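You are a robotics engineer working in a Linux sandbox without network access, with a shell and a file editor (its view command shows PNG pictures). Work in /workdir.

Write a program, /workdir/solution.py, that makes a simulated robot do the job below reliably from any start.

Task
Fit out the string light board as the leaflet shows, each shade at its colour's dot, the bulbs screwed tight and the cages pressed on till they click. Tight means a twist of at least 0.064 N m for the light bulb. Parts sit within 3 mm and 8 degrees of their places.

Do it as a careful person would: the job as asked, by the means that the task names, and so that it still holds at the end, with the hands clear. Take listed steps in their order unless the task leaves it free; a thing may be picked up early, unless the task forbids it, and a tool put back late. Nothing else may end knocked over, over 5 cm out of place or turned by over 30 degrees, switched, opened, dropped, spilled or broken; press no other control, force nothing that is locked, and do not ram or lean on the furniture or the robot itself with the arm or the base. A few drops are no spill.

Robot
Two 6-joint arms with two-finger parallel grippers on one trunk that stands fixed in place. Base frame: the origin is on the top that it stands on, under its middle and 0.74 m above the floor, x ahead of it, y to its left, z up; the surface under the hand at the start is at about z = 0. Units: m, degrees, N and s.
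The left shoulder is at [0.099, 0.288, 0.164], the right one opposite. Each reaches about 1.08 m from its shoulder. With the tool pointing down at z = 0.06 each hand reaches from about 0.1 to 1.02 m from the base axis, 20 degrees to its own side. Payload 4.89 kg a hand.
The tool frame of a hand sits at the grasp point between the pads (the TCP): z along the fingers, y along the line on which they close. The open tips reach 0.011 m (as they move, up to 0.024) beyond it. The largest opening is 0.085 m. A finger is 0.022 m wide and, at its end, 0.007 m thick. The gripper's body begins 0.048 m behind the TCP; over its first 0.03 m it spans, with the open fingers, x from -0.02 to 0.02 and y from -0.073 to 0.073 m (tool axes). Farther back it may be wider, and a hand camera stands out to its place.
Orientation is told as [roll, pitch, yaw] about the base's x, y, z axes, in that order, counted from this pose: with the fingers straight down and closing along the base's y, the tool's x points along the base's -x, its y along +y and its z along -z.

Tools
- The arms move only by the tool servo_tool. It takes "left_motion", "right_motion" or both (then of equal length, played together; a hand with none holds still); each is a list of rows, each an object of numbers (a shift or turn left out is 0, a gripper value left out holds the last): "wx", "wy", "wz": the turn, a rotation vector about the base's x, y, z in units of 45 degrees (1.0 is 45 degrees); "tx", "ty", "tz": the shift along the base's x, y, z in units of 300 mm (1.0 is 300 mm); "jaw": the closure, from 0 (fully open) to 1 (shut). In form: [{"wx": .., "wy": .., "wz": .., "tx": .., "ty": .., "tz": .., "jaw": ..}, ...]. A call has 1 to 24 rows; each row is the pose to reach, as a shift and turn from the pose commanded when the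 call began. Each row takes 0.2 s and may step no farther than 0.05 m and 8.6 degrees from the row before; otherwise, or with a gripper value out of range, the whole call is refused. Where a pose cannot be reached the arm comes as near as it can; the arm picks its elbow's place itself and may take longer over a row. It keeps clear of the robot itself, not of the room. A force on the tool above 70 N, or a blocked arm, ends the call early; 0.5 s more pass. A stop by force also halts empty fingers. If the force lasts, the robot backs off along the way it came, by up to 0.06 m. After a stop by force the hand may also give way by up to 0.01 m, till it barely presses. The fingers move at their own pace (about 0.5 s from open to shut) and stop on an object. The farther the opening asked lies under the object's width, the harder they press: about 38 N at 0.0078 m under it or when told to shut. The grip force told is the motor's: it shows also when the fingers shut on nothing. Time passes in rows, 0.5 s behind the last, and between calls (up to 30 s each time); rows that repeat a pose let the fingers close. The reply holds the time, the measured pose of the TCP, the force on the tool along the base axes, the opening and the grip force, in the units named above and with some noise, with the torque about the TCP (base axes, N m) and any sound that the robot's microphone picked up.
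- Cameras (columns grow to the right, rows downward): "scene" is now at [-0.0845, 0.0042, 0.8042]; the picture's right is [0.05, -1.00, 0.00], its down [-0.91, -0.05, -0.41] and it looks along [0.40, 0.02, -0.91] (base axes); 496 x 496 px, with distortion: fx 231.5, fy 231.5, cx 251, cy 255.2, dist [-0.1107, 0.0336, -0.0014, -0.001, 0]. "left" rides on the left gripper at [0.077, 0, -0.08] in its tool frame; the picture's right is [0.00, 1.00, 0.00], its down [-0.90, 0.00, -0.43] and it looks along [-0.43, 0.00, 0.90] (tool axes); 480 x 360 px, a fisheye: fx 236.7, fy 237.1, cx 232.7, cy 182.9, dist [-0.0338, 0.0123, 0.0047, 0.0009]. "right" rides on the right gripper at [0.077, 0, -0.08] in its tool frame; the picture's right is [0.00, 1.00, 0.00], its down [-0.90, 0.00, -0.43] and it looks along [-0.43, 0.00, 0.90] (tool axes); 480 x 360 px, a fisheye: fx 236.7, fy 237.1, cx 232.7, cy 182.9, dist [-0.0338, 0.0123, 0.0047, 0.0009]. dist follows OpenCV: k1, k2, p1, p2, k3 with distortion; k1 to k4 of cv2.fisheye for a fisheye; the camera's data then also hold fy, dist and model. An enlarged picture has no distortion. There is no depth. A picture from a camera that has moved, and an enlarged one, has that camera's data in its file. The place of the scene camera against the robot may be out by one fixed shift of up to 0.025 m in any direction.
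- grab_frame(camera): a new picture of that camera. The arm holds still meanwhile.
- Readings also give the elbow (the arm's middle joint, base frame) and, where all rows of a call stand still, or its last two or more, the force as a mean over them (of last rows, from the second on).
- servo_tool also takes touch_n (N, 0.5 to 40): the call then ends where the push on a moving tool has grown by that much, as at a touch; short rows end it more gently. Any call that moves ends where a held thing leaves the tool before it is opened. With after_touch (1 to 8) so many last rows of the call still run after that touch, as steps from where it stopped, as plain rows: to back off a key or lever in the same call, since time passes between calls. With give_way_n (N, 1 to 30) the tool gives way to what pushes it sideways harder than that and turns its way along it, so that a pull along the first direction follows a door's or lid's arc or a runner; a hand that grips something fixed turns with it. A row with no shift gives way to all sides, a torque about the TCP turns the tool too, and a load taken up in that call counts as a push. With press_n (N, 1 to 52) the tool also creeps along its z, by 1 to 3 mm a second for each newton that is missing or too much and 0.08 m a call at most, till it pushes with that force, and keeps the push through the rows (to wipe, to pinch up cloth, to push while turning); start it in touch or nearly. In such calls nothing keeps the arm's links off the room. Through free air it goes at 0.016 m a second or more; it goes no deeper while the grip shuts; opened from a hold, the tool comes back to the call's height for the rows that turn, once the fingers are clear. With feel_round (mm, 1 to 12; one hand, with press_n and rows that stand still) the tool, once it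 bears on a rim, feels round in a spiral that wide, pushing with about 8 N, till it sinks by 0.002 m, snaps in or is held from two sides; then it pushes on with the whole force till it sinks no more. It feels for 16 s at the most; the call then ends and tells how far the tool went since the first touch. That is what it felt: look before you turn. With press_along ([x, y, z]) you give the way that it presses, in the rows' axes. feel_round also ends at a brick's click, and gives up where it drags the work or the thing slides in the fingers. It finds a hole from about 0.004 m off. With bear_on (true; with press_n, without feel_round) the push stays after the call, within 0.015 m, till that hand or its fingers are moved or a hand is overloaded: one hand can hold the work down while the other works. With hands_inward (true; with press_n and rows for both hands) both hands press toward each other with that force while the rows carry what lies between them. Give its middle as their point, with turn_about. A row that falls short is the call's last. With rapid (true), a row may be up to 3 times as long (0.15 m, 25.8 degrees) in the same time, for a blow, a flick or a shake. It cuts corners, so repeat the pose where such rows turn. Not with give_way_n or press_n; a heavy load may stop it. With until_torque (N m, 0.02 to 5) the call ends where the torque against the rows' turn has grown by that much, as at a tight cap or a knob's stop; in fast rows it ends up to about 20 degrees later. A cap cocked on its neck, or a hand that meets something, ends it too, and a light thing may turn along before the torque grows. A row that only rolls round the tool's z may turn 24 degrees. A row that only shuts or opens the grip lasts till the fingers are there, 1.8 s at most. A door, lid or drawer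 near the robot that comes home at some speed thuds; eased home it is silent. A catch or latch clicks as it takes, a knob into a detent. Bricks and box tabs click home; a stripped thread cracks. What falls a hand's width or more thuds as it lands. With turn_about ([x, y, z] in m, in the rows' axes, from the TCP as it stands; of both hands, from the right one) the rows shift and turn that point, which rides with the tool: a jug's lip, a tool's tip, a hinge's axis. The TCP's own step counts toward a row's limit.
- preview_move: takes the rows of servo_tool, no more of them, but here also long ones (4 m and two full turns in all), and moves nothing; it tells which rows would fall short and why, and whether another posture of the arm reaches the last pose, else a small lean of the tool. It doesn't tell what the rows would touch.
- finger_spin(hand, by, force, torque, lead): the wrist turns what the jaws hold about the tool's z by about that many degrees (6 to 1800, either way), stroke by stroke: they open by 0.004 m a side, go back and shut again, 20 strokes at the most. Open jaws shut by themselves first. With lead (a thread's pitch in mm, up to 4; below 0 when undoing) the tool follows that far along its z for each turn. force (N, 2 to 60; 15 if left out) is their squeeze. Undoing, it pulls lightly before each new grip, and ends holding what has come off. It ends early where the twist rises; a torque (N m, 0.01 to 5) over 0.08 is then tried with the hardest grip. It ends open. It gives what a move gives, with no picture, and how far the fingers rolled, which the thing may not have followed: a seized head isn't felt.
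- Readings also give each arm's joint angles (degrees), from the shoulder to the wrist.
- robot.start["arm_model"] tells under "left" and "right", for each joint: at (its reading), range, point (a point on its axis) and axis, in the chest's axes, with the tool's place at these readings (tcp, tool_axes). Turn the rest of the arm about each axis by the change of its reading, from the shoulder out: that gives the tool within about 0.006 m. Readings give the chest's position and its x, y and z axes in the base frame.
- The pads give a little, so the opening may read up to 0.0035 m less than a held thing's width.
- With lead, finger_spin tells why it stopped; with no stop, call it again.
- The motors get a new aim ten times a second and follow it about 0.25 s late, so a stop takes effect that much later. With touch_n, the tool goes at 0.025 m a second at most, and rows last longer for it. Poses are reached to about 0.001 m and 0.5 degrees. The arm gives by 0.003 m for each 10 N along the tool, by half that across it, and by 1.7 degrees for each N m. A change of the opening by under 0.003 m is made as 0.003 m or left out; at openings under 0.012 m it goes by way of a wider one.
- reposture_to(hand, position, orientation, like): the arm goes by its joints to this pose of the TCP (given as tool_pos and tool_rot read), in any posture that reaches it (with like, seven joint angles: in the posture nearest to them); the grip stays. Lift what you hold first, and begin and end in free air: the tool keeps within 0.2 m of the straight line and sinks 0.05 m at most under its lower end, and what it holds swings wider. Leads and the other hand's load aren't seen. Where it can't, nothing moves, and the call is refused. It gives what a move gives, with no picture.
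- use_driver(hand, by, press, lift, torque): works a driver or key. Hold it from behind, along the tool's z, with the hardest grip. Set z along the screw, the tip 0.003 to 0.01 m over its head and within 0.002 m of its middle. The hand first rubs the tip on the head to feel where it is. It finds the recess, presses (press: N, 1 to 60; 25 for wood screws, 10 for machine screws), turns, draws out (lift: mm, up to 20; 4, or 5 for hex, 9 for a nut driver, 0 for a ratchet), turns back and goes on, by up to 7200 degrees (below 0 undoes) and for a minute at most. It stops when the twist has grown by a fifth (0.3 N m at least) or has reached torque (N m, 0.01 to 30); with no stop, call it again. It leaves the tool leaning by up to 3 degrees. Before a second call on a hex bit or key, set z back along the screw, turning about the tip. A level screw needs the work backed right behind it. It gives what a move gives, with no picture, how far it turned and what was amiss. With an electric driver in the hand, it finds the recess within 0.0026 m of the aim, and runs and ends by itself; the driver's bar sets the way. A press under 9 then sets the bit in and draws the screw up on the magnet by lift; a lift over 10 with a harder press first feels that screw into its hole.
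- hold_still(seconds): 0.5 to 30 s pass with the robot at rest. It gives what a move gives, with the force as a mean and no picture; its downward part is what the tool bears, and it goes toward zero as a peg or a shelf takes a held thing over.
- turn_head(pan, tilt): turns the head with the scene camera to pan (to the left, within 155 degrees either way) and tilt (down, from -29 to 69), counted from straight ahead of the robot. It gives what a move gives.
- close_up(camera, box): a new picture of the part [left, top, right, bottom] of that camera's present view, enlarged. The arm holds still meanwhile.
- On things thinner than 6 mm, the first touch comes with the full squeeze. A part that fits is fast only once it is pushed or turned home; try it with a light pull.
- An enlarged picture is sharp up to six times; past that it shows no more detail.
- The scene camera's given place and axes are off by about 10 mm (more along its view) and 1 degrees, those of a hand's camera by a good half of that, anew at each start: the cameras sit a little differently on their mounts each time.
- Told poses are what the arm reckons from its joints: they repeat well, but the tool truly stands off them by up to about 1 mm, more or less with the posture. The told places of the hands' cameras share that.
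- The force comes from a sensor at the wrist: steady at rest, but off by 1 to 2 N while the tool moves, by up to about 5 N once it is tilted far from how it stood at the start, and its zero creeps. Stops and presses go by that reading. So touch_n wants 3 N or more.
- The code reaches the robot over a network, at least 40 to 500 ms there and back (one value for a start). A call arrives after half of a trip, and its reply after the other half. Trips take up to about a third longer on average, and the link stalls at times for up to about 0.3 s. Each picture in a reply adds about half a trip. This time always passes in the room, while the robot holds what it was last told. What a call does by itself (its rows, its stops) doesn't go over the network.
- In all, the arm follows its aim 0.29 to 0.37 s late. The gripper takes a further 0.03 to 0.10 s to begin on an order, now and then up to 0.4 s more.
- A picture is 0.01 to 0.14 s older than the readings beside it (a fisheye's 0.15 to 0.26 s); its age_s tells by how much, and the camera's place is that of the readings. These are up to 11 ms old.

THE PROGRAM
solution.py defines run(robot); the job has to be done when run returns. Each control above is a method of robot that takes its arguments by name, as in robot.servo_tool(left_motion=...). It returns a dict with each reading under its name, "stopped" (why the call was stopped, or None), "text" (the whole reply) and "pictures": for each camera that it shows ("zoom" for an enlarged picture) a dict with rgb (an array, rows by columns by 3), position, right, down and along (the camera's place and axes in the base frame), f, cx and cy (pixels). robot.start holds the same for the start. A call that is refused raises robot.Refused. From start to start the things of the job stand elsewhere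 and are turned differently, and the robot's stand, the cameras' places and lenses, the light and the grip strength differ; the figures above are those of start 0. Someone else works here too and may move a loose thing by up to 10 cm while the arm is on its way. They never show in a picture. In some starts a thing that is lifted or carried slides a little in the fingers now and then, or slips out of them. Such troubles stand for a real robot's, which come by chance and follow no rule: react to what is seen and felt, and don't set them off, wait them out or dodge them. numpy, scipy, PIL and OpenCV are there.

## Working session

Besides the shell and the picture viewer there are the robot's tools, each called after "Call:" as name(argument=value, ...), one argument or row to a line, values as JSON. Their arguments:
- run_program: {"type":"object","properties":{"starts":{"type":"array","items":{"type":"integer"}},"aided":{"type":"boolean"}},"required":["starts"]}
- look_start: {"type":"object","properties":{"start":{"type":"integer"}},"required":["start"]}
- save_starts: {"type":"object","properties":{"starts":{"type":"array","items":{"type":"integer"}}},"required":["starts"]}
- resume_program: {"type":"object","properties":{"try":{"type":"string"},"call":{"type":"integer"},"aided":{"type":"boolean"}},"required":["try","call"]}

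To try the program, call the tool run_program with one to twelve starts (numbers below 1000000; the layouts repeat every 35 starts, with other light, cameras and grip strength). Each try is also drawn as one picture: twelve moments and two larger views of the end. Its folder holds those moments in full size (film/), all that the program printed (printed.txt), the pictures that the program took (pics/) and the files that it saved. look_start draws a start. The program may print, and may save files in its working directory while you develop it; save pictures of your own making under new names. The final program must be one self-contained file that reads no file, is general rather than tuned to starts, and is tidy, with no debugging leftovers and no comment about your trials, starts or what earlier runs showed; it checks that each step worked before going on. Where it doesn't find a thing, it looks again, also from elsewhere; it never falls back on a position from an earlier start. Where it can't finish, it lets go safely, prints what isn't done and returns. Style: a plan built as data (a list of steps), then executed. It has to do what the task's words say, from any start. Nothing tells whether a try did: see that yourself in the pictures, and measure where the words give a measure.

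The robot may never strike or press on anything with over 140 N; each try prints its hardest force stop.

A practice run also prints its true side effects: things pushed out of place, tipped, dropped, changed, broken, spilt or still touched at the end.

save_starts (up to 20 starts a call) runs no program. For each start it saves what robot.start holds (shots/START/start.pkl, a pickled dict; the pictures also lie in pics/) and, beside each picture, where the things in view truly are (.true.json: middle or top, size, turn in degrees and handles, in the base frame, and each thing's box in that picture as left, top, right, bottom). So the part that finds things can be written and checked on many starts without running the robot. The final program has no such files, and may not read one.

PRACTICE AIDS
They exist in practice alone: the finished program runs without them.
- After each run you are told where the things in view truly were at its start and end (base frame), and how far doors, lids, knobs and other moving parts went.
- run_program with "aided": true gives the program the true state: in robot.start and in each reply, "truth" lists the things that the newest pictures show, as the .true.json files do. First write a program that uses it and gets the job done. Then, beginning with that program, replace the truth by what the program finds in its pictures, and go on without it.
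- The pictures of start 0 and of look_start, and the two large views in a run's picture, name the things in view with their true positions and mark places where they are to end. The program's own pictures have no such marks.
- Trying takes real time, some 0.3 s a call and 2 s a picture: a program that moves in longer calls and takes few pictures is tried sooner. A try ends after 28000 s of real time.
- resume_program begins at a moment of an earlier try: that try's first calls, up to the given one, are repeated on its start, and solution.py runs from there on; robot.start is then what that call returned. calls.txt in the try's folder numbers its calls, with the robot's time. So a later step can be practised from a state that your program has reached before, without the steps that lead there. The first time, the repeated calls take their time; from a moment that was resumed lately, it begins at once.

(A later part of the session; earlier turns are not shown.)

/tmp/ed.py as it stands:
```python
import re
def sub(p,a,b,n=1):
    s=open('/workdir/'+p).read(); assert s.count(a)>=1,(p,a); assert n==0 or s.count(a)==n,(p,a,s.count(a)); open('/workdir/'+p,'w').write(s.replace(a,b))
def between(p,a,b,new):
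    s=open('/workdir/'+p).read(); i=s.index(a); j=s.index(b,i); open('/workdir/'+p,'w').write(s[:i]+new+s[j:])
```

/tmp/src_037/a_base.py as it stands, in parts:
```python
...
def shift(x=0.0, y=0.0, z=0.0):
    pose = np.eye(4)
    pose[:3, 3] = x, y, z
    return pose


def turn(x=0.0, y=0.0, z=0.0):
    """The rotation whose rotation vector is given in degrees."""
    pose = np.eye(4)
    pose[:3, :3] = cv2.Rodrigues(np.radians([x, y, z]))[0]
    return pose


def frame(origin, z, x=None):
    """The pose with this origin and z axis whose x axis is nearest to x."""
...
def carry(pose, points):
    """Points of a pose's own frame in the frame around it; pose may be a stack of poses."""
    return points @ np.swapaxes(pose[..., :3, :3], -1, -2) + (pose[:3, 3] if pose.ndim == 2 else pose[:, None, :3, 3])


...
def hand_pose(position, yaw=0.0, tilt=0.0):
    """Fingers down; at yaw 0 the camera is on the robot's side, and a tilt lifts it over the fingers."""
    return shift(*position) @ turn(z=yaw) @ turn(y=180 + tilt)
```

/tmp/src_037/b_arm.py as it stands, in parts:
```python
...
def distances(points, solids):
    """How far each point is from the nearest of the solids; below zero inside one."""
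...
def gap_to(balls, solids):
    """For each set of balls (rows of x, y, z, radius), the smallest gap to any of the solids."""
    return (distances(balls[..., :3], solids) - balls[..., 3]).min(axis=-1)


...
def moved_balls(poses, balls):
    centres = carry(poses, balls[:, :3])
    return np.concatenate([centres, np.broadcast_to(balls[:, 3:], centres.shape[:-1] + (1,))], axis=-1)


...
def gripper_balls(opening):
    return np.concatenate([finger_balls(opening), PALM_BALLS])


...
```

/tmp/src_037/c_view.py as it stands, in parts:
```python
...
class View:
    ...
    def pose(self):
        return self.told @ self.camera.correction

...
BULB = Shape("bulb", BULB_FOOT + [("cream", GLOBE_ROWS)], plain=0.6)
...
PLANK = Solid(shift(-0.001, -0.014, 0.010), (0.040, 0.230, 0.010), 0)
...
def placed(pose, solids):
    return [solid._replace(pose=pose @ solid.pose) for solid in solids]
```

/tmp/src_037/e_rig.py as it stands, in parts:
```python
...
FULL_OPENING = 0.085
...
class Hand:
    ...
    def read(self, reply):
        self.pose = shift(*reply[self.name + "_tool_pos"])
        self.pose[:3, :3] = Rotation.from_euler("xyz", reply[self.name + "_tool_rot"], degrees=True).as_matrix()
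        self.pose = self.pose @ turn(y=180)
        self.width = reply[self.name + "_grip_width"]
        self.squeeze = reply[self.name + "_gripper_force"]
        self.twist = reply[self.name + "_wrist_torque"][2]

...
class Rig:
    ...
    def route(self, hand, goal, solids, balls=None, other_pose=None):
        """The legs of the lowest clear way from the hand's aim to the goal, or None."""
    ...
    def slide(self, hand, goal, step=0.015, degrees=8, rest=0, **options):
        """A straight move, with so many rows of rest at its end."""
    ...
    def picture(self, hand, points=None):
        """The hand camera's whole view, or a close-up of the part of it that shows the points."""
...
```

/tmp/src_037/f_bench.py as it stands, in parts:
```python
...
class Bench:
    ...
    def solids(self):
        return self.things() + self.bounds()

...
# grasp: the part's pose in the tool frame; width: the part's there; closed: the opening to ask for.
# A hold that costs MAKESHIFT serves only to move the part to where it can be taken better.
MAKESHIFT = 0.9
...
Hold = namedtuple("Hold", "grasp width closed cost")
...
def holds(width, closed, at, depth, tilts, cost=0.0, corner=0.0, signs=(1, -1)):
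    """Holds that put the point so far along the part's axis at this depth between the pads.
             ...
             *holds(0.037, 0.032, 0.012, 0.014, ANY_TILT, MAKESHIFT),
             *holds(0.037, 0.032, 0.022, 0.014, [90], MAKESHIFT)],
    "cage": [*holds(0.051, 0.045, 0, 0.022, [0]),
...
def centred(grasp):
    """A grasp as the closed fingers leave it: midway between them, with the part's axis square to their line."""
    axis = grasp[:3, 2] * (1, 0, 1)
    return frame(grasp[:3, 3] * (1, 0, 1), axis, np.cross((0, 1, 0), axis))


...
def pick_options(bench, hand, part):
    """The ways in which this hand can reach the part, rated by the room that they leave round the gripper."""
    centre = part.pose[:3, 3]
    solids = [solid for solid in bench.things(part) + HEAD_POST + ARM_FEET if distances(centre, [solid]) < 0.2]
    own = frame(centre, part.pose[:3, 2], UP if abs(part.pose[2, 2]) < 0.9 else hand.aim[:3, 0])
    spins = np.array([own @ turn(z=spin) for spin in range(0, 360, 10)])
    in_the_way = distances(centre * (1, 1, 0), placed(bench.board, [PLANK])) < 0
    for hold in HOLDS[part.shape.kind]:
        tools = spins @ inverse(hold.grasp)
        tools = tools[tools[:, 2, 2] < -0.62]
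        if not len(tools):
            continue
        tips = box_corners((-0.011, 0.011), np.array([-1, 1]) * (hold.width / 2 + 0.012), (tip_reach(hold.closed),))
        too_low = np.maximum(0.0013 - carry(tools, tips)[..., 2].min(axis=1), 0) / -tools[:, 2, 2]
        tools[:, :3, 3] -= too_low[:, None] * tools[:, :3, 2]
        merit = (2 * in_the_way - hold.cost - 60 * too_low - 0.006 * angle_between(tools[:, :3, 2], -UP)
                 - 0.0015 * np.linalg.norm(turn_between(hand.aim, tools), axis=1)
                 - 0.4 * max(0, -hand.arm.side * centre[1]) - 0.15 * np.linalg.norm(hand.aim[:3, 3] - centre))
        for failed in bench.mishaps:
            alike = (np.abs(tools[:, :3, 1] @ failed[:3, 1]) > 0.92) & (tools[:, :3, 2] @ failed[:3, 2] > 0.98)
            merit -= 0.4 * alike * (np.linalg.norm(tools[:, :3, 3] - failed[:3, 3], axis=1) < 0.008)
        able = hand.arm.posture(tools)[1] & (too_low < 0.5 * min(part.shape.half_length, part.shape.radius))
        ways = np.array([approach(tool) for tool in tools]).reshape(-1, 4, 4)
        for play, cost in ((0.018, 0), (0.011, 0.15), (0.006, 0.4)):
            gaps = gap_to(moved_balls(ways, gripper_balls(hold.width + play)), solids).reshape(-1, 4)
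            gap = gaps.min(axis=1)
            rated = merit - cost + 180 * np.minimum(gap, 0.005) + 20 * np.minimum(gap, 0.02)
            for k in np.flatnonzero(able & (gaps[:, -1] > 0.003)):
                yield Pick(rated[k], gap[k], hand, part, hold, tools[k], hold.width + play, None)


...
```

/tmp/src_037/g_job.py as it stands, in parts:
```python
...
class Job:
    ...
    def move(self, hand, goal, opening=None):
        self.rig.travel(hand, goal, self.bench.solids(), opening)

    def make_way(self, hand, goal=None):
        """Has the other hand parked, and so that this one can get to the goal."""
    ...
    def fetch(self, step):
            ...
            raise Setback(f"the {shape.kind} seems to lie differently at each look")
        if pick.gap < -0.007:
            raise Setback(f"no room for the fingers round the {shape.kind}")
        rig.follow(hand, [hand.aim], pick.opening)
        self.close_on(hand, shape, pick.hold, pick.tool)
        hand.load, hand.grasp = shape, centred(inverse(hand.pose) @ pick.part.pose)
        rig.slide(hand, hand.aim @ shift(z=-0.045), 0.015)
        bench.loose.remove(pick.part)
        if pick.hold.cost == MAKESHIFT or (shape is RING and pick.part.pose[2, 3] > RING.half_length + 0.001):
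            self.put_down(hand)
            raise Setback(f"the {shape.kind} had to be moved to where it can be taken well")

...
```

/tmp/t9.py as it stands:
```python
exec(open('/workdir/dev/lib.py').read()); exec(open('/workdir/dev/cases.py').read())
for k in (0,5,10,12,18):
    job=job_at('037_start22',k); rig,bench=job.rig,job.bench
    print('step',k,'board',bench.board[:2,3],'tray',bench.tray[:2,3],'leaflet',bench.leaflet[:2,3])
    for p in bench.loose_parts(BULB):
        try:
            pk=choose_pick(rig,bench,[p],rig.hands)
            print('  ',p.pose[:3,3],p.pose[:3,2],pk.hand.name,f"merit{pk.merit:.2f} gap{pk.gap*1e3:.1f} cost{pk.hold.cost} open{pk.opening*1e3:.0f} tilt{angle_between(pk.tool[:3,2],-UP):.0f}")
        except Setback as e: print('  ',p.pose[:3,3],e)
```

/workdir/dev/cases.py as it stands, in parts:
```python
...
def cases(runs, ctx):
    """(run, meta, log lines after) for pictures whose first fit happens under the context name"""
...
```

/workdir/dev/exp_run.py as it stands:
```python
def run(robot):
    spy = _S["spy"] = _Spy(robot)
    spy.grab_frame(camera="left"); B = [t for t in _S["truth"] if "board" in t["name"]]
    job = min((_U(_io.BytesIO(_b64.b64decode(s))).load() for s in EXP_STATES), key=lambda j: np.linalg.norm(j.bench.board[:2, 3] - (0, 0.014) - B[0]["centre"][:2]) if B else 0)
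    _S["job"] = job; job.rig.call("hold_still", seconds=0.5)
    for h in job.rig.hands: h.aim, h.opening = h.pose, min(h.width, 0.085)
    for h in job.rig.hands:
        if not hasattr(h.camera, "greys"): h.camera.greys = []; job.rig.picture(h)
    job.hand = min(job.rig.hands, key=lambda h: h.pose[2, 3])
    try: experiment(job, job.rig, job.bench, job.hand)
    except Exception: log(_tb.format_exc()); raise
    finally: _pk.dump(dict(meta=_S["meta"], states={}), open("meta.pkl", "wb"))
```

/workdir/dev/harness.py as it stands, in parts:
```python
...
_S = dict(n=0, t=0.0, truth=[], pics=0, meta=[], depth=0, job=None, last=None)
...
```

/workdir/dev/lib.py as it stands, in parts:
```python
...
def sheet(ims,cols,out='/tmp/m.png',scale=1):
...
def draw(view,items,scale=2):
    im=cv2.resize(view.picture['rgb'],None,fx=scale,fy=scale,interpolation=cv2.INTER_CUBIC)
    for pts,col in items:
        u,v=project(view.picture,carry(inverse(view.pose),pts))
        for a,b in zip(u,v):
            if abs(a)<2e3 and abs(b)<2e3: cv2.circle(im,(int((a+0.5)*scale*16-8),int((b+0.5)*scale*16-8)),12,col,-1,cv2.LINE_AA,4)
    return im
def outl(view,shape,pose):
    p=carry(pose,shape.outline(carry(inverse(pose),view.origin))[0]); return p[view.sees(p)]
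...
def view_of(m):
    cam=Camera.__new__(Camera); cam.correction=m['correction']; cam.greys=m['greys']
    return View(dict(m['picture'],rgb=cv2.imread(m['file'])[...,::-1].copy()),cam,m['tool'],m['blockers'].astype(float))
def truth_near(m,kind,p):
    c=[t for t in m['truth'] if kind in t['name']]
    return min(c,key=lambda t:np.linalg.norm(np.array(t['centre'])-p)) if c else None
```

View /tmp/m.png

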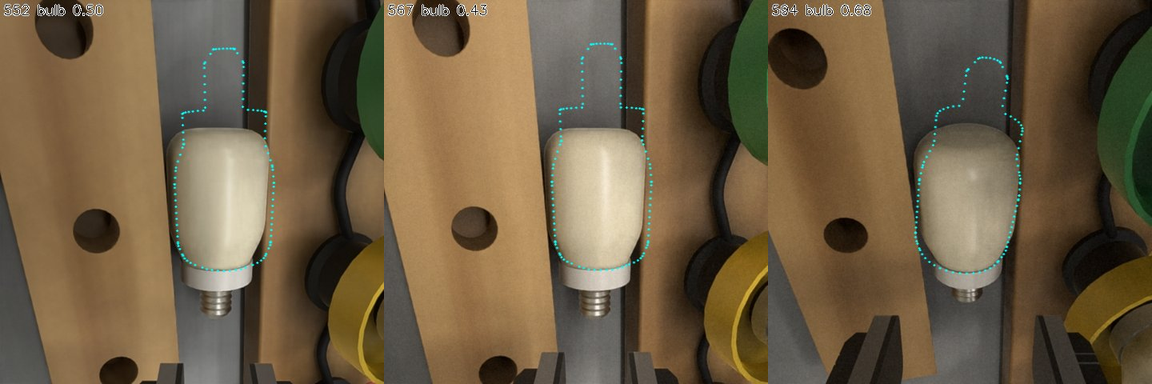

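```bash
cd /workdir && python3 - <<'E'
import json,glob
for f in glob.glob('shots/1/pics/*scene*.true.json')[:1]:
    d=json.load(open(f)); d=d if isinstance(d,list) else d.get('things',d)
    for t in d:
        if 'bulb' in t['name']: print({k:v for k,v in t.items() if k!='box'}); break
E
cat > /tmp/e1.py <<'E'
exec(open('/tmp/ed.py').read())
sub('src/f_bench.py','''             *holds(0.037, 0.032, 0.022, 0.014, [90], MAKESHIFT)],''','''             *holds(0.037, 0.032, 0.022, 0.014, [90], MAKESHIFT),
             *(Hold(shift(z=0.003) @ turn(x=side), 0.074, 0.070, MAKESHIFT) for side in (90, -90))],    # end to end''')
sub('src/f_bench.py','''    """A grasp as the closed fingers leave it: midway between them, with the part's axis square to their line."""
    axis = grasp[:3, 2] * (1, 0, 1)
    return frame(grasp[:3, 3] * (1, 0, 1), axis, np.cross((0, 1, 0), axis))''','''    """A grasp as the closed fingers leave it: midway between them, its axis along their line or square to it."""
    middle, axis = grasp[:3, 3] * (1, 0, 1), grasp[:3, 2]
    if abs(axis[1]) > 0.7:
        return frame(middle, axis * (0, 1, 0))
    return frame(middle, axis * (1, 0, 1), np.cross((0, 1, 0), axis))''')
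sub('src/f_bench.py','''    in_the_way = distances(centre * (1, 1, 0), placed(bench.board, [PLANK])) < 0
''','''    urgent = distances(centre * (1, 1, 0), placed(bench.board, [PLANK])) < 0.035    # it gets harder as the board fills
''')
sub('src/f_bench.py','''(2 * in_the_way - hold.cost''','''(2 * urgent - hold.cost''')
sub('src/f_bench.py','''            gaps = gap_to(moved_balls(ways, gripper_balls(hold.width + play)), solids).reshape(-1, 4)
''','''            opening = min(hold.width + play, FULL_OPENING)
            gaps = gap_to(moved_balls(ways, gripper_balls(opening)), solids).reshape(-1, 4)
''')
sub('src/f_bench.py','''hold, tools[k], hold.width + play, None)''','''hold, tools[k], opening, None)''')
E
python3 /tmp/e1.py; python3 /tmp/t9.py
```

```text
{'name': 'light bulb', 'centre': [0.491, -0.052, 0.044], 'size': [0.037, 0.037, 0.074], 'yaw': -89.0, 'tilt': 0, 'foot_top_z': [0.007, 0.081]}
step 0 board [ 0.3698 -0.0566] tray [ 0.4805 -0.0712] leaflet [ 0.5436 -0.0784]
   [ 0.481 -0.071  0.044] [0. 0. 1.] left merit1.15 gap19.9 cost0.0 open55 tilt0
   [ 0.483  -0.253   0.0186] [1. 0. 0.] left merit0.48 gap9.6 cost0.45 open31 tilt0
   [ 0.481 -0.13   0.044] [0. 0. 1.] right merit1.13 gap22.1 cost0.0 open55 tilt0
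   [0.472  0.095  0.0186] [-0.9659  0.2588  0.    ] left merit-0.02 gap5.9 cost0.9 open85 tilt0
   [ 0.433  -0.005   0.0186] [-0. -1.  0.] left merit2.16 gap10.5 cost0.9 open85 tilt0
step 5 board [ 0.3697 -0.0561] tray [ 0.4805 -0.0712] leaflet [ 0.5436 -0.0784]
   [ 0.481 -0.071  0.044] [0. 0. 1.] right merit1.13 gap22.1 cost0.0 open55 tilt0
   [ 0.483  -0.253   0.0186] [1. 0. 0.] left merit0.52 gap9.6 cost0.45 open31 tilt0
   [ 0.481 -0.13   0.044] [0. 0. 1.] right merit1.13 gap22.1 cost0.0 open55 tilt0
   [0.472  0.095  0.0186] [-0.9659  0.2588  0.    ] left merit-0.05 gap5.9 cost0.9 open85 tilt0
   [ 0.433  -0.005   0.0186] [-0. -1.  0.] left merit2.17 gap10.5 cost0.9 open85 tilt0
step 10 board [ 0.3696 -0.0564] tray [ 0.4805 -0.0712] leaflet [ 0.5436 -0.0784]
   [ 0.481 -0.071  0.044] [0. 0. 1.] right merit1.13 gap22.1 cost0.0 open55 tilt0
   [ 0.483  -0.253   0.0186] [1. 0. 0.] left merit0.52 gap9.6 cost0.45 open31 tilt0
   [ 0.481 -0.13   0.044] [0. 0. 1.] right merit1.13 gap22.1 cost0.0 open55 tilt0
   [0.472  0.095  0.0186] [-0.9659  0.2588  0.    ] left merit-0.18 gap5.5 cost0.9 open85 tilt20
   [ 0.433  -0.005   0.0186] [-0. -1.  0.] left merit2.17 gap10.5 cost0.9 open85 tilt0
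step 12 board [ 0.373 -0.055] tray [ 0.4819 -0.071 ] leaflet [ 0.5436 -0.0784]
   [ 0.4815 -0.0713  0.044 ] [ 0.0011 -0.0001  1.    ] right merit1.26 gap22.1 cost0.0 open55 tilt0
   [ 0.483  -0.253   0.0186] [1. 0. 0.] right merit0.59 gap9.9 cost0.45 open31 tilt0
   [0.472  0.095  0.0186] [-0.9659  0.2588  0.    ] right merit-0.51 gap3.8 cost0.9 open85 tilt30
   [ 0.433  -0.005   0.0186] [-0. -1.  0.] right merit2.14 gap8.6 cost0.9 open85 tilt0
step 18 board [ 0.3755 -0.0554] tray [ 0.4813 -0.0707] leaflet [ 0.5436 -0.0784]
   [ 0.4356 -0.0034  0.0185] [-0.0391 -0.9992 -0.0004] right merit1.82 gap6.2 cost0.9 open85 tilt0
```

```bash
cd /workdir && cat > /tmp/e1.py <<'E'
exec(open('/tmp/ed.py').read())
sub('src/f_bench.py','''             *(Hold(shift(z=0.003) @ turn(x=side), 0.074, 0.070, MAKESHIFT) for side in (90, -90))],    # end to end''','''             *(Hold(shift(z=0.003) @ turn(x=end), 0.074, 0.070, MAKESHIFT + 0.2) for end in (90, -90))],   # end to end''')
sub('src/f_bench.py','''# A hold that costs MAKESHIFT serves only''','''# A hold that costs MAKESHIFT or more serves only''')
sub('src/g_job.py','''pick.hold.cost == MAKESHIFT''','''pick.hold.cost >= MAKESHIFT''')
E
python3 /tmp/e1.py; ./build.sh resume 037_start22 18 20
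```

```text
call 550
```

Call:
resume_program(
  try="037_start22",
  call=550,
  aided=true,
)

```text
start 22: the program ran to its end; ended at 1366 s after 143 calls; force stops 0; side effects: none; picture: runs/038_start22/film.png
truly, at the start (base frame, m): light board middle [0.37, -0.07, 0.031], turned -90.0 degrees; sealing ring middle [0.17, -0.06, 0.004], turned 20.0 degrees; red shade middle [0.293, -0.427, 0.009], turned 103.0 degrees; sealing ring middle [0.284, 0.052, 0.004], turned -112.0 degrees; yellow shade middle [0.203, 0.123, 0.009], turned -29.0 degrees; sealing ring middle [0.278, -0.009, 0.004], turned 106.0 degrees; green shade middle [0.202, 0.239, 0.009], turned -82.0 degrees; sealing ring middle [0.229, -0.125, 0.004], turned -88.0 degrees; blue shade middle [0.089, -0.167, 0.009], turned -142.0 degrees; sealing ring middle [0.252, -0.198, 0.004], turned -124.0 degrees; pink shade middle [0.301, 0.249, 0.009], turned -12.0 degrees; light bulb middle [0.473, 0.096, 0.019], turned -17.0 degrees; bulb cage middle [0.383, 0.274, 0.025], turned 100.0 degrees; light bulb middle [0.434, -0.004, 0.019], turned 88.0 degrees; bulb cage middle [0.411, 0.378, 0.025], turned 75.0 degrees; light bulb middle [0.48, -0.07, 0.044], turned -90.0 degrees
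truly, at the end (base frame, m): light board middle [0.377, -0.07, 0.031], turned -90.0 degrees; red shade middle [0.377, 0.1, 0.062], turned 124.0 degrees; yellow shade middle [0.377, 0.022, 0.062], turned -29.0 degrees; green shade middle [0.377, -0.056, 0.062], turned 16.0 degrees; blue shade middle [0.377, -0.134, 0.062], turned 128.0 degrees; pink shade middle [0.377, -0.212, 0.062], turned -12.0 degrees; light bulb middle [0.377, -0.134, 0.08], turned -74.0 degrees; bulb cage middle [0.383, 0.274, 0.025], turned 100.0 degrees; light bulb middle [0.377, -0.212, 0.08], turned -7.0 degrees; bulb cage middle [0.411, 0.378, 0.025], turned 75.0 degrees; light bulb middle [0.377, 0.022, 0.08], turned -84.0 degrees; bulb cage middle [0.536, 0.211, 0.025], turned -132.0 degrees; light bulb middle [0.377, 0.1, 0.08], turned -14.0 degrees; bulb cage middle [0.511, -0.448, 0.025], turned -127.0 degrees; light bulb middle [0.377, -0.056, 0.08], turned 139.0 degrees; bulb cage middle [0.405, -0.422, 0.025], turned -78.0 degrees
put_on: the fingers met something on the way in
put_on: the bulb is not where it was seen
put_on: the fingers met something on the way in
put_on: the fingers met something on the way in
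put_on: the bulb had to be moved to where it can be taken well
The board is fitted out.
calls 693 t 1366 pics 25 cpu 28
```

```bash
cd /workdir && head -75 runs/038_start22/log.txt | cut -c1-190; ls runs/038_start22/ov | head -20
```

```text
 550    0.0  === step 18
 550    0.0  put_on bulb 4
 550    0.0    fetch 
 550    0.0      pick right part(436,-3,19) tilt0 gap6.2 open85 cost1.1 cpu0.5
 551 1063.1      . R 24r (458.1,-92.6,110.6) (0,0,128) w85.1 g0.2 F(-0.1,0.0,-0.6) Tz-0.010   
 552 1066.0      . R 11r (435.6,-3.7,86.5) (0,0,178) w85.1 g0.2 F(-0.4,0.4,-0.3) Tz0.010   
 552 1066.0      sight_part 
 553 1066.0        fit bulb sup0.68 at(435.3,-6.2,19.3) tilt87.5 moved(-0.3,-2.7,0.8) err(1.3,-2.2,0.3) tilt90 yaw88.0
 553 1066.0        fit bulb sup0.43 at(434.0,-33.4,18.7) tilt95.0 moved(0.4,-2.0,0.2) err(-0.0,-29.4,-0.3) tilt90 yaw88.0
 553 1066.0      pick right part(435,-6,19) tilt0 gap7.1 open85 cost1.1 cpu0.2
 554 1067.7      . R 1r (435.7,-3.6,86.6) (0,0,178) w85.1 g0.1 F(-0.6,0.3,-0.3) Tz0.000   
 554 1067.7      close_on 
 555 1068.6        . R 1r (435.4,-5.7,86.5) (0,0,178) w85.1 g0.0 F(-0.4,0.2,0.1) Tz0.000   
 556 1071.9        . R 2r (435.2,-5.6,30.2) (0,-0,178) w85.1 g0.2 F(0.3,-0.6,0.8) Tz0.010 {'touch_n': 6} stopped in row 2 (right hand): the force on the tool changed by as muc 
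 556 1071.9        SETBACK the fingers met something on the way in
 556 1071.9  recover 
 557 1073.8    . R 6r (434.5,-6.0,80.4) (0,0,178) w85.1 g0.0 F(-0.4,0.1,-0.9) Tz-0.010   
 557 1073.8  put_on bulb 4
 557 1073.8    fetch 
 557 1073.8      pick right part(435,-6,19) tilt0 gap7.1 open85 cost1.1 cpu0.5
 558 1075.7      . R 3r (435.2,-6.1,86.9) (0,0,178) w85.1 g0.1 F(-0.2,0.0,-0.5) Tz-0.020   
 558 1075.7      sight_part 
 559 1075.7        fit bulb sup0.69 at(434.8,-6.1,19.3) tilt87.2 moved(0.0,0.3,0.8) err(0.8,-2.1,0.3) tilt90 yaw88.0
 559 1075.7        fit bulb sup0.39 at(433.5,-33.1,18.8) tilt94.7 moved(4.7,-2.7,0.2) err(-0.5,-29.1,-0.2) tilt90 yaw88.0
 559 1075.7      pick right part(434,-6,19) tilt20 gap4.1 open85 cost1.1 cpu0.2
 560 1078.1      . R 5r (457.8,-7.9,82.6) (-0,-20,178) w85.1 g0.0 F(-1.2,0.8,0.0) Tz0.010   
 560 1078.1      sight_part 
 561 1078.1        fit bulb sup0.58 at(435.1,-6.1,19.4) tilt88.1 moved(0.9,0.3,0.8) err(1.1,-2.1,0.4) tilt90 yaw88.0
 561 1078.1        fit bulb sup0.44 at(430.1,-32.4,18.4) tilt90.0 moved(1.9,-2.0,-0.1) err(-3.9,-28.4,-0.6) tilt90 yaw88.0
 561 1078.1        fit bulb sup0.58 at(435.1,-6.1,19.4) tilt88.1 moved(0.9,0.3,0.8) err(1.1,-2.1,0.4) tilt90 yaw88.0
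 561 1078.1        fit bulb sup0.44 at(430.1,-32.4,18.4) tilt90.0 moved(1.9,-2.0,-0.1) err(-3.9,-28.4,-0.6) tilt90 yaw88.0
 561 1078.1        SETBACK the bulb is not where it was seen
 561 1078.1  recover 
 562 1080.9    . R 6r (474.4,-8.4,129.2) (-0,-20,178) w85.1 g0.0 F(-1.2,0.3,-0.9) Tz-0.020   
 562 1080.9    stand_clear 
 563 1087.3      . R 24r (460.5,-252.1,260.7) (2,3,36) w85.1 g0.1 F(-0.3,0.6,-0.8) Tz-0.010   
 564 1092.8      . R 24r (120.4,-850.5,380.2) (0,0,-60) w85.1 g0.0 F(0.1,0.2,-0.4) Tz-0.010   
 565 1093.8      . R 1r (120.7,-850.4,380.2) (0,0,-60) w85.1 g0.0 F(0.1,0.3,-0.3) Tz-0.010   
 565 1093.8    survey 
 566 1096.8      . L 11r (319.4,599.4,319.6) (0,25,0) w85.1 g0.1 F(0.0,1.4,-1.0) Tz0.050   
 568 1099.1      . L 7r (420.3,420.2,340.3) (-0,15,0) w85.1 g0.2 F(-0.3,1.0,-0.9) Tz0.000   
 570 1101.2      . L 6r (520.1,260.0,359.7) (0,15,0) w85.1 g0.1 F(-0.3,1.3,-1.3) Tz0.030   
 572 1103.3      . L 6r (420.1,120.2,340.0) (0,15,-0) w85.1 g0.1 F(0.3,1.0,-0.3) Tz0.020   
 574 1105.4      . L 6r (279.8,119.9,280.0) (0,25,0) w85.1 g0.1 F(0.1,1.4,-0.7) Tz0.050   
 576 1107.8      . L 7r (330.1,329.8,280.7) (0,30,0) w85.1 g0.0 F(-0.9,1.4,-1.2) Tz0.060   
 578 1111.7      . L 15r (119.8,850.3,380.1) (-0,-0,60) w85.1 g0.0 F(0.9,0.0,-0.5) Tz0.000   
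 579 1114.7      . R 11r (319.8,-599.8,319.7) (-0,25,-0) w85.1 g0.1 F(-1.0,0.3,-0.2) Tz0.000   
 581 1117.0      . R 7r (419.8,-419.8,340.5) (-0,15,0) w85.1 g0.0 F(-1.0,0.1,-0.3) Tz-0.030   
 583 1119.1      . R 6r (519.7,-259.9,359.0) (0,15,-0) w85.1 g0.1 F(-0.6,0.2,-0.4) Tz-0.020   
 585 1121.2      . R 6r (420.3,-120.0,340.6) (0,15,-0) w85.1 g0.0 F(-0.6,-0.2,-0.5) Tz-0.040   
 587 1123.3      . R 6r (280.1,-120.3,279.4) (-0,25,0) w85.1 g0.1 F(-0.9,0.6,0.3) Tz0.010   
 589 1125.7      . R 7r (329.6,-329.9,280.3) (0,30,0) w85.1 g0.1 F(-0.8,1.0,-0.4) Tz0.040   
 590 1125.7    missing [0, 0, 0, 0, 0, 0, 0, 0] clutter 13
 590 1125.7      loose bulb (431,-36,19) tilt90
 590 1125.7      loose cage (409,375,25) tilt90
 590 1125.7      loose cage (406,-422,25) tilt90
 590 1125.7      loose cage (534,208,25) tilt90
 590 1125.7      loose cage (383,273,25) tilt90
 590 1125.7      loose cage (512,-449,25) tilt90
 590 1125.7  put_on bulb 4
 590 1125.7    fetch 
 590 1125.7      pick right part(431,-36,19) tilt0 gap5.2 open85 cost1.1 cpu0.5
 591 1145.2      . R 24r (450.4,-109.8,124.2) (0,0,132) w85.1 g0.1 F(-0.1,-0.1,0.6) Tz-0.010   
 592 1148.1      . R 11r (431.4,-35.5,86.7) (0,0,180) w85.1 g0.0 F(-0.7,-0.1,-0.1) Tz0.000   
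 592 1148.1      sight_part 
 593 1148.1        fit bulb sup0.71 at(435.4,-6.2,19.9) tilt88.8 moved(4.4,29.8,1.4) err(1.4,-2.2,0.9) tilt90 yaw88.0
 593 1148.1        fit bulb sup0.41 at(433.2,-31.6,18.1) tilt94.5 moved(0.2,2.4,-0.4) err(-0.8,-27.6,-0.9) tilt90 yaw88.0
 593 1148.1      pick right part(435,-6,19) tilt0 gap7.8 open85 cost1.1 cpu0.2
 594 1150.2      . R 3r (434.0,-6.5,86.5) (-0,0,178) w85.1 g0.1 F(-0.5,-0.4,-0.1) Tz-0.010   
 594 1150.2      sight_part 
 595 1150.2        fit bulb sup0.70 at(435.2,-6.2,19.5) tilt87.3 moved(0.6,0.0,0.9) err(1.2,-2.2,0.5) tilt90 yaw88.0
 595 1150.2        fit bulb sup0.49 at(433.2,-33.3,18.0) tilt96.6 moved(0.6,-1.1,-0.6) err(-0.8,-29.3,-1.0) tilt90 yaw88.0
 595 1150.2      pick right part(435,-6,19) tilt0 gap7.8 open85 cost1.1 cpu0.3
 596 1151.8      . R 1r (434.0,-6.6,86.5) (-0,0,178) w85.1 g0.2 F(-0.5,0.3,-0.1) Tz-0.010   
 596 1151.8      close_on 
0553_bulb.jpg
0559_bulb.jpg
0561_bulb.jpg
0593_bulb.jpg
0595_bulb.jpg
0601_bulb.jpg
0612_bulb.jpg
0624_bulb.jpg
0631_bulb.jpg
0644_bulb.jpg
0653_bulb.jpg
0655_bulb.jpg
0691_bulb.jpg
```

```bash
cd /workdir && sed -n 76,135p runs/038_start22/log.txt | cut -c1-170; cat > /tmp/t10.py <<'E'
exec(open('/workdir/dev/lib.py').read()); exec(open('/workdir/dev/cases.py').read())
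ims=[]
for m in cases(['038_start22'],'sight_part')[:6]:
    name,guess,(pose,sup)=m['fits'][0]; v=view_of(m)
    t=truth_near(m,'bulb',pose[:3,3]); tp=frame(t['centre'],pose[:3,2]*(1,1,0))
    ims.append(draw(v,[(outl(v,BULB,pose),(0,255,255)),(outl(v,BULB,tp),(255,0,0))],1))
sheet([ims[0],ims[2],ims[5]],3)
E
python3 /tmp/t10.py
```

```text
 597 1152.8        . R 1r (435.1,-6.9,86.6) (-0,0,178) w85.1 g0.1 F(-0.4,-0.2,0.0) Tz-0.010   
 598 1156.3        . R 2r (435.5,-7.4,25.6) (-0,-0,178) w85.1 g0.1 F(0.2,-1.0,-0.4) Tz0.030 {'touch_n': 6} stopped in row 2 (right hand): the force on the tool changed by
 598 1156.3        SETBACK the fingers met something on the way in
 598 1156.3  recover 
 599 1158.2    . R 6r (435.3,-6.9,76.0) (0,0,178) w85.1 g0.0 F(-0.3,-0.4,-0.6) Tz-0.020   
 599 1158.2  put_on bulb 4
 599 1158.2    fetch 
 599 1158.2      pick right part(435,-6,19) tilt0 gap7.8 open85 cost1.1 cpu0.4
 600 1160.0      . R 3r (434.5,-6.6,86.9) (0,0,178) w85.1 g0.2 F(-0.5,0.1,-0.2) Tz-0.010   
 600 1160.0      sight_part 
 601 1160.0        fit bulb sup0.70 at(435.2,-6.3,19.5) tilt87.2 moved(0.6,0.2,1.0) err(1.2,-2.3,0.5) tilt90 yaw88.0
 601 1160.0        fit bulb sup0.36 at(433.1,-32.6,17.9) tilt91.3 moved(0.5,-0.1,-0.6) err(-0.9,-28.6,-1.1) tilt90 yaw88.0
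 601 1160.0      pick right part(434,-7,19) tilt0 gap7.7 open85 cost1.1 cpu0.2
 602 1161.6      . R 1r (434.5,-6.6,86.9) (0,0,178) w85.1 g0.0 F(0.0,-0.2,-0.3) Tz-0.020   
 602 1161.6      close_on 
 603 1162.5        . R 1r (434.5,-6.6,86.9) (0,0,178) w85.1 g0.1 F(-0.4,-0.3,-0.5) Tz-0.020   
 604 1165.8        . R 2r (435.2,-6.4,29.5) (-0,-0,178) w85.1 g0.1 F(0.7,-0.9,-0.5) Tz0.010 {'touch_n': 6} stopped in row 2 (right hand): the force on the tool changed by
 604 1165.8        SETBACK the fingers met something on the way in
 604 1165.8  recover 
 605 1167.7    . R 6r (434.8,-6.9,80.0) (-0,-0,178) w85.1 g0.0 F(-0.3,-0.2,-0.4) Tz-0.010   
 605 1167.7    stand_clear 
 606 1174.2      . R 24r (455.6,-239.2,256.6) (-0,-0,42) w85.1 g0.0 F(-0.6,0.4,-0.1) Tz-0.010   
 607 1179.7      . R 24r (120.0,-850.1,380.2) (0,0,-60) w85.1 g0.1 F(-0.3,0.0,-0.3) Tz-0.020   
 608 1180.8      . R 2r (119.9,-849.9,380.2) (0,0,-60) w85.1 g0.1 F(-0.3,-0.2,0.0) Tz-0.020   
 608 1180.8  put_on bulb 4
 608 1180.8    fetch 
 608 1180.8      pick left part(434,-7,19) tilt20 gap3.8 open85 cost1.1 cpu0.7
 609 1187.5      . L 24r (461.6,240.7,257.6) (-3,3,-42) w85.1 g0.1 F(0.2,0.9,-0.1) Tz0.010   
 610 1193.0      . L 24r (457.9,-7.5,88.2) (0,-20,178) w85.1 g0.1 F(-0.1,0.5,-0.4) Tz0.000   
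 611 1194.3      . L 3r (457.5,-7.6,82.2) (0,-20,178) w85.1 g0.1 F(-0.1,1.3,-0.2) Tz0.040   
 611 1194.3      sight_part 
 612 1194.3        fit bulb sup0.63 at(434.1,-4.1,19.5) tilt87.9 moved(-0.4,2.4,1.0) err(0.1,-0.1,0.5) tilt90 yaw88.0
 612 1194.3        fit bulb sup0.39 at(429.0,-30.2,18.4) tilt89.7 moved(0.5,-1.7,-0.2) err(-5.0,-26.2,-0.6) tilt90 yaw88.0
 612 1194.3      pick left part(433,-4,19) tilt20 gap4.2 open85 cost1.1 cpu0.2
 613 1195.9      . L 1r (457.5,-7.6,82.2) (0,-20,178) w85.1 g0.1 F(-0.2,1.3,0.0) Tz0.040   
 613 1195.9      close_on 
 614 1196.8        . L 1r (455.9,-5.4,82.2) (-0,-20,177) w85.1 g0.0 F(-0.4,1.0,-0.4) Tz0.030   
 615 1200.2        . L 2r (433.3,-4.1,22.0) (-0,-20,177) w85.1 g0.0 F(-0.2,0.8,-0.2) Tz0.010 {'touch_n': 6}  
 616 1202.1        . L 3r (433.5,-4.2,22.0) (0,-20,177) w73.5 g19.4 F(-0.6,0.8,2.4) Tz0.000   
 617 1203.4      . L 3r (449.3,-4.8,64.1) (-0,-20,177) w73.5 g19.1 F(-0.5,1.3,-1.0) Tz0.010   
 617 1203.4      put_down 
 618 1209.4        . L 20r (239.8,59.8,62.8) (0,-0,180) w73.5 g19.2 F(-0.4,0.1,-0.1) Tz0.030   
 619 1211.7        . L 1r (239.3,60.3,22.0) (-0,0,180) w73.5 g19.5 F(0.5,-0.1,-0.4) Tz0.020 {'touch_n': 4}  
 619 1211.7        let_go 
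 620 1213.3          . L 3r (239.0,60.3,22.6) (-0,0,180) w85.1 g0.1 F(0.2,-0.1,-0.3) Tz0.020   
 621 1214.4          . L 2r (238.8,60.6,52.0) (-0,0,180) w85.1 g0.1 F(0.3,0.5,-1.1) Tz-0.030   
 621 1214.4      SETBACK the bulb had to be moved to where it can be taken well
 621 1214.4  recover 
 622 1216.3    . L 6r (238.8,60.7,102.9) (-0,0,180) w85.1 g0.0 F(0.2,0.1,-0.7) Tz0.000   
 622 1216.3  put_on bulb 4
 622 1216.3    fetch 
 622 1216.3      pick left part(240,60,19) tilt0 gap45.0 open47 cost0.3 cpu0.3
 623 1220.8      . L 17r (240.5,78.4,90.8) (0,0,-90) w47.1 g0.0 F(-0.3,0.7,-0.3) Tz0.010   
 623 1220.8      sight_part 
 624 1220.8        fit bulb sup0.93 at(251.9,61.1,19.0) tilt90.5 moved(12.0,0.8,0.5) err(-1.1,0.1,0.0) tilt90 yaw0.0
 624 1220.8        fit bulb sup0.69 at(251.9,29.3,19.2) tilt91.4 moved(2.0,-5.0,0.7) err(-1.1,-31.7,0.2) tilt90 yaw0.0
 624 1220.8      pick left part(252,61,19) tilt0 gap33.6 open47 cost0.3 cpu0.1
 625 1222.2      . L 1r (240.5,78.4,90.8) (0,0,-90) w47.1 g0.1 F(-0.2,0.7,-0.1) Tz0.000   
 625 1222.2      close_on 
 626 1223.1        . L 1r (251.4,80.4,90.7) (-0,0,-90) w47.1 g0.1 F(-0.1,0.0,-0.3) Tz0.010   
```

View /tmp/m.png

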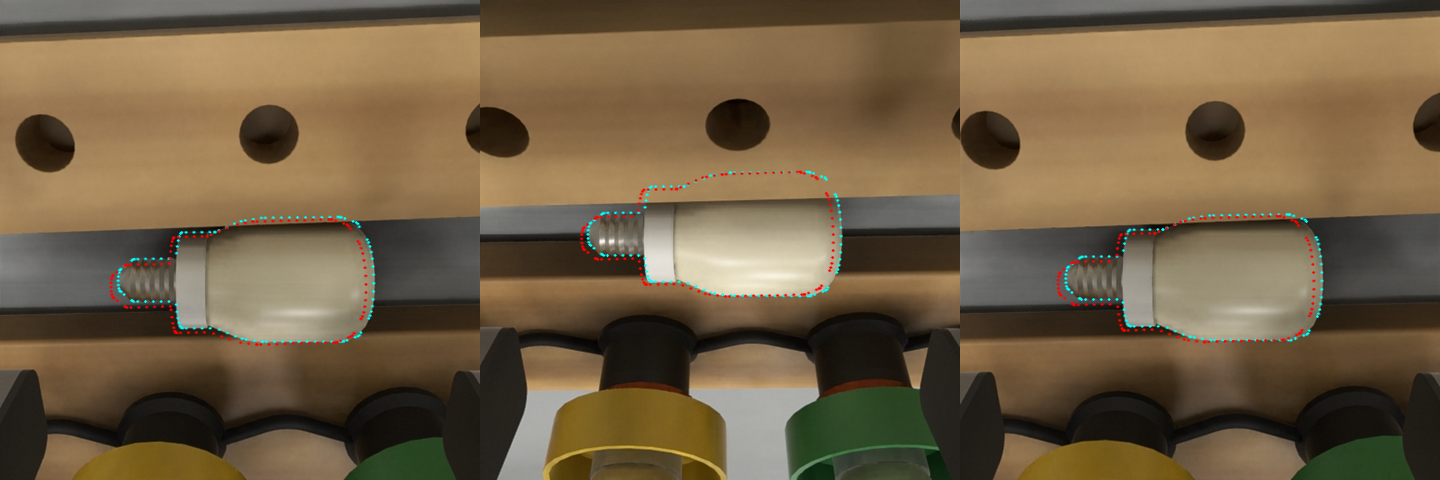

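```bash
cd /workdir && cat exp.sh; ls dev; cat > dev/x_touch.py <<'E'
def experiment(job, robot):
    rig = job.rig; hand = rig.hands[1]
    for dx, dy in ((0, 0), (0, -0.008), (0.005, 0), (0, 0.003)):
        top = hand_pose((0.4352 + dx, -0.006 + dy, 0.087), 178)
        job.move(hand, top, 0.085)
        a = robot.hold_still(seconds=1)
        rig.slide(hand, shift(z=-0.045) @ top, rest=1)
        for k in range(12):
            rig.slide(hand, shift(z=-0.045 - 0.002 * (k + 1)) @ top, rest=1)
            b = robot.hold_still(seconds=0.5)
            F = np.array(b["right_wrist_force"]) - a["right_wrist_force"]; T = np.array(b["right_wrist_torque"]) - a["right_wrist_torque"]
            if np.linalg.norm(F) > 1.2 or k == 11: print(dx, dy, b["right_tool_pos"], F.round(1), T.round(3))
            if np.linalg.norm(F) > 7: break
        rig.slide(hand, top)
E
head -20 dev/x_*.py | head -50
```

```text
#!/bin/bash
# exp.sh FILE RUN:STEP ...   embeds the job states of those runs; the one whose camera fits the start is used
cd /workdir
cat src/*.py dev/harness.py > solution.py
f=$1; shift
python3 - "$@" <<'P'
import sys,pickle,base64
S=[]
for a in sys.argv[1:]:
    r,k=a.split(':'); S.append(base64.b64encode(pickle.load(open(f'/workdir/runs/{r}/meta.pkl','rb'))['states'][int(k)][1]))
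open('/workdir/solution.py','a').write(f"EXP_STATES = {S!r}\n")
P
cat dev/exp_run.py $f >> solution.py
python3 -c "
import os; os.chdir('/tmp'); exec(compile(open('/workdir/solution.py').read(),'s','exec'))"
cal0.py
cases.py
exp008.py
exp_run.py
harness.py
lib.py
prof.py
selfcol.py
t_cal.py
t_fit.py
t_plan.py
t_prof.py
t_survey.py
x_collect.py
x_hand.py
x_hook.py
x_press.py
x_ring.py
x_stall.py
x_twist.py
==> dev/x_collect.py <==
import sys,pickle
def run(robot):
    sys.stdout=open('log.txt','w')
    D=dict(views=[],prev=[],scene=[],truth=[robot.start.get('truth')])
    try: go(robot,D)
    finally: sys.stdout.flush(); pickle.dump(D,open('data.pkl','wb'))
def go(robot,D):
    rig=Rig(robot)
    for h in rig.hands: rig.slide(h,raised(h.aim,0.36),0.045)
    for h in rig.hands: rig.travel(h,hand_pose((0.40,0.55*h.side,0.36)),[])
    for h in rig.hands:
        for x,y,z,yaw,tilt in ((0.32,0.60,0.32,0,25),(0.42,0.42,0.34,0,15),(0.52,0.26,0.36,0,15),(0.42,0.12,0.34,0,15),(0.28,0.12,0.28,0,25),(0.33,0.33,0.28,0,30)):
            try: rig.travel(h,hand_pose((x,y*h.side,z),yaw,tilt),[])
            except Setback as e: print('setback',h.name,x,y,e); continue
            r=robot.grab_frame(camera=h.name)
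            D['views'].append((h.name,h.pose,h.width,r['pictures'][h.name],r.get('truth')))
        rig.travel(h,hand_pose((0.40,0.55*h.side,0.36)),[])
    rng=np.random.default_rng(int(robot.start['left_tool_pos'][0]*1e4))
    for h in rig.hands:
        o=rig.other(h)

==> dev/x_hand.py <==
import sys,pickle
def run(robot):
    sys.stdout=open('log.txt','w')
    D=dict(views=[])
    try: go(robot,D)
    finally: sys.stdout.flush(); pickle.dump(D,open('data.pkl','wb'))
def go(robot,D):
    global BODY_MARGIN
    rig=Rig(robot); L,R=rig.hands
    def prev(h,P):
        rows=[dict(zip(("wx","wy","wz","tx","ty","tz"),map(float,np.r_[turn_between(h.aim,p)/45,(p[:3,3]-h.aim[:3,3])/0.3]))) for p in P]
        return robot.preview_move(**{h.name+'_motion':rows})['text'][:200]
    def shot(h,tag):
        r=robot.grab_frame(camera=h.name); D['views'].append((h.name,h.pose,h.width,r['pictures'][h.name],r.get('truth')))
        print(tag,[(t['name'],t['centre'],t['tilt'],t['yaw']) for t in r['truth'] if t['centre'][2]>0.05 or t['name'][-4:] in('cage','bulb') and t['centre'][0]<0.28],L.width,L.squeeze,L.force,R.width,R.squeeze,R.force)
    for h in rig.hands: rig.slide(h,raised(h.aim,0.36),0.045)
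    for h in rig.hands: rig.travel(h,hand_pose((0.40,0.45*h.side,0.36)),[])
    for name,c,yaw,at,w,top,spot in (('cage',np.array([0.343,0.301,0.0255]),176,-0.028,0.051,0.022,(0.27,-0.2,0.0385)),('bulb',np.array([0.469,0.101,0.0185]),-22,-0.019,0.029,0.027,(0.2,-0.18,0.05))):
        a=heading(yaw); part=frame(c,a,UP)
        G=frame((c+at*a)*[1,1,0]+[0,0,0.026],-UP,a if name=='cage' else -a)

==> dev/x_hook.py <==
def experiment(job, rig, bench, hand):
    socket = min(range(5), key=lambda k: np.linalg.norm(bench.seat(k, 0)[:2, 3] - hand.pose[:2, 3]))
    step = PLAN[socket]; hand.load = None
    print(job.take_stock(step))
```

```bash
cd /workdir && cat dev/exp_run.py
```

```text
def run(robot):
    spy = _S["spy"] = _Spy(robot)
    spy.grab_frame(camera="left"); B = [t for t in _S["truth"] if "board" in t["name"]]
    job = min((_U(_io.BytesIO(_b64.b64decode(s))).load() for s in EXP_STATES), key=lambda j: np.linalg.norm(j.bench.board[:2, 3] - (0, 0.014) - B[0]["centre"][:2]) if B else 0)
    _S["job"] = job; job.rig.call("hold_still", seconds=0.5)
    for h in job.rig.hands: h.aim, h.opening = h.pose, min(h.width, 0.085)
    for h in job.rig.hands:
        if not hasattr(h.camera, "greys"): h.camera.greys = []; job.rig.picture(h)
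    job.hand = min(job.rig.hands, key=lambda h: h.pose[2, 3])
    try: experiment(job, job.rig, job.bench, job.hand)
    except Exception: log(_tb.format_exc()); raise
    finally: _pk.dump(dict(meta=_S["meta"], states={}), open("meta.pkl", "wb"))
```

```bash
cd /workdir && cat > dev/x_touch.py <<'E'
def experiment(job, rig, bench, hand):
    hand = rig.hands[1]; robot = rig.robot
    for dx, dy in ((0, 0), (0, -0.003), (0.005, 0), (-0.004, 0)):
        top = hand_pose((0.4352 + dx, -0.006 + dy, 0.087), 178)
        job.move(hand, top, 0.085)
        rig.slide(hand, shift(z=-0.04) @ top, rest=1)
        a = robot.hold_still(seconds=1)
        for k in range(10):
            rig.slide(hand, shift(z=-0.046 - 0.002 * (k + 1)) @ top, rest=1)
            b = robot.hold_still(seconds=0.5)
            F = np.array(b["right_wrist_force"]) - a["right_wrist_force"]; T = np.array(b["right_wrist_torque"]) - a["right_wrist_torque"]
            if np.linalg.norm(F) > 1.2 or k == 9: print(dx, dy, b["right_tool_pos"], F.round(1), T.round(3))
            if np.linalg.norm(F) > 7: break
        if dx == dy == 0:
            l = rig.hands[0]
            for p in (hand_pose((0.42, 0.27, 0.16), -90, 60), hand_pose((0.43, 0.33, 0.2), -90, 45)):
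                if rig.route(l, p, bench.solids()) is not None:
                    job.move(l, p); rig.picture(l, np.array([(0.435, 0, 0.1)]) + 0.1 * np.r_[np.eye(3), -np.eye(3)]); job.make_way(hand); break
        rig.slide(hand, top)
E
./exp.sh dev/x_touch.py 037_start22:18
```

```text
(no output)
```

Call:
resume_program(
  try="037_start22",
  call=550,
  aided=true,
)

```text
start 22: the program crashed; ended at 1099 s after 26 calls; force stops 0; side effects: sl bulb2 is still touched; picture: runs/039_start22/film.png
truly, at the start (base frame, m): light board middle [0.37, -0.07, 0.031], turned -90.0 degrees; sealing ring middle [0.17, -0.06, 0.004], turned 20.0 degrees; red shade middle [0.293, -0.427, 0.009], turned 103.0 degrees; sealing ring middle [0.284, 0.052, 0.004], turned -112.0 degrees; yellow shade middle [0.203, 0.123, 0.009], turned -29.0 degrees; sealing ring middle [0.278, -0.009, 0.004], turned 106.0 degrees; green shade middle [0.202, 0.239, 0.009], turned -82.0 degrees; sealing ring middle [0.229, -0.125, 0.004], turned -88.0 degrees; blue shade middle [0.089, -0.167, 0.009], turned -142.0 degrees; sealing ring middle [0.252, -0.198, 0.004], turned -124.0 degrees; pink shade middle [0.301, 0.249, 0.009], turned -12.0 degrees; light bulb middle [0.473, 0.096, 0.019], turned -17.0 degrees; bulb cage middle [0.383, 0.274, 0.025], turned 100.0 degrees; light bulb middle [0.434, -0.004, 0.019], turned 88.0 degrees; bulb cage middle [0.411, 0.378, 0.025], turned 75.0 degrees; light bulb middle [0.48, -0.07, 0.044], turned -90.0 degrees
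truly, at the end (base frame, m): light board middle [0.374, -0.069, 0.031], turned -91.0 degrees; sealing ring middle [0.376, 0.102, 0.049], turned -176.0 degrees; red shade middle [0.376, 0.101, 0.062], turned 123.0 degrees; sealing ring middle [0.372, -0.211, 0.049], turned -116.0 degrees; yellow shade middle [0.375, 0.022, 0.062], turned -30.0 degrees; green shade middle [0.374, -0.055, 0.062], turned 16.0 degrees; sealing ring middle [0.374, 0.022, 0.049], turned -91.0 degrees; blue shade middle [0.373, -0.133, 0.062], turned 127.0 degrees; sealing ring middle [0.374, -0.055, 0.049], turned -110.0 degrees; pink shade middle [0.372, -0.211, 0.062], turned -13.0 degrees; light bulb middle [0.373, -0.133, 0.08], turned -74.0 degrees; bulb cage middle [0.383, 0.274, 0.025], turned 100.0 degrees; light bulb middle [0.434, -0.004, 0.019], turned 88.0 degrees; bulb cage middle [0.411, 0.378, 0.025], turned 75.0 degrees; light bulb middle [0.375, 0.023, 0.08], turned -85.0 degrees; bulb cage middle [0.536, 0.211, 0.025], turned -132.0 degrees
0 0 [0.4352, -0.0059, 0.03] [-0.9 -0.5  2. ] [0.07 0.03 0.03]
0 0 [0.4358, -0.0058, 0.0269] [ 0.8 -1.2  2.4] [0.14 0.2  0.03]
0 0 [0.4355, -0.0058, 0.0256] [ 3.6 -0.5  4.3] [ 0.11  0.52 -0.05]
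0 0 [0.4353, -0.0064, 0.024] [ 3.7 -1.8  6.8] [0.24 0.66 0.04]
Traceback (most recent call last):
  File "solution.py", line 2006, in run
    try: experiment(job, job.rig, job.bench, job.hand)
         ~~~~~~~~~~^^^^^^^^^^^^^^^^^^^^^^^^^^^^^^^^^^^
  File "solution.py", line 2026, in experiment
    job.move(l, p); rig.picture(l, np.array([(0.435, 0, 0.1)]) + 0.1 * np.r_[np.eye(3), -np.eye(3)]); job.make_way(hand); break
    ~~~~~~~~^^^^^^
  File "solution.py", line 1385, in move
    self.rig.travel(hand, goal, self.bench.solids(), opening)
    ~~~~~~~~~~~~~~~^^^^^^^^^^^^^^^^^^^^^^^^^^^^^^^^^^^^^^^^^^
  File "solution.py", line 1033, in travel
    self.follow(hand, [pose for leg in legs for pose in thin_out(leg, step) + [leg[-1]]] + [goal], opening)
    ~~~~~~~~~~~^^^^^^^^^^^^^^^^^^^^^^^^^^^^^^^^^^^^^^^^^^^^^^^^^^^^^^^^^^^^^^^^^^^^^^^^^^^^^^^^^^^^^^^^^^^^
  File "solution.py", line 998, in follow
    raise Setback(stopped or f"the {hand.name} arm fell short")
<run_path>.Setback: the left arm fell short
```

```bash
cd /workdir && cat > dev/x_side.py <<'E'
def experiment(job, rig, bench, hand):
    l, r = rig.hands
    for yaw in (0, 90, 180):
        try:
            job.move(r, hand_pose((0.36, -0.1, 0.2), yaw), 0.085)
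            job.move(l, shift(0.36, 0.2, 0.3) @ turn(x=-62) @ hand_pose((0, 0, 0), -90), 0.085)
        except Setback as e: print(e); continue
        v = rig.picture(l, carry(r.pose, np.array([(0, 0, -0.09)]) + 0.12 * np.r_[np.eye(3), -np.eye(3)]))
        _S["meta"][-1]["other"] = r.pose
E
./exp.sh dev/x_side.py 037_start22:0; python3 -c "
import pickle;print(pickle.load(open('/workdir/runs/037_start22/meta.pkl','rb'))['states'][0][0])"
```

```text
63
```

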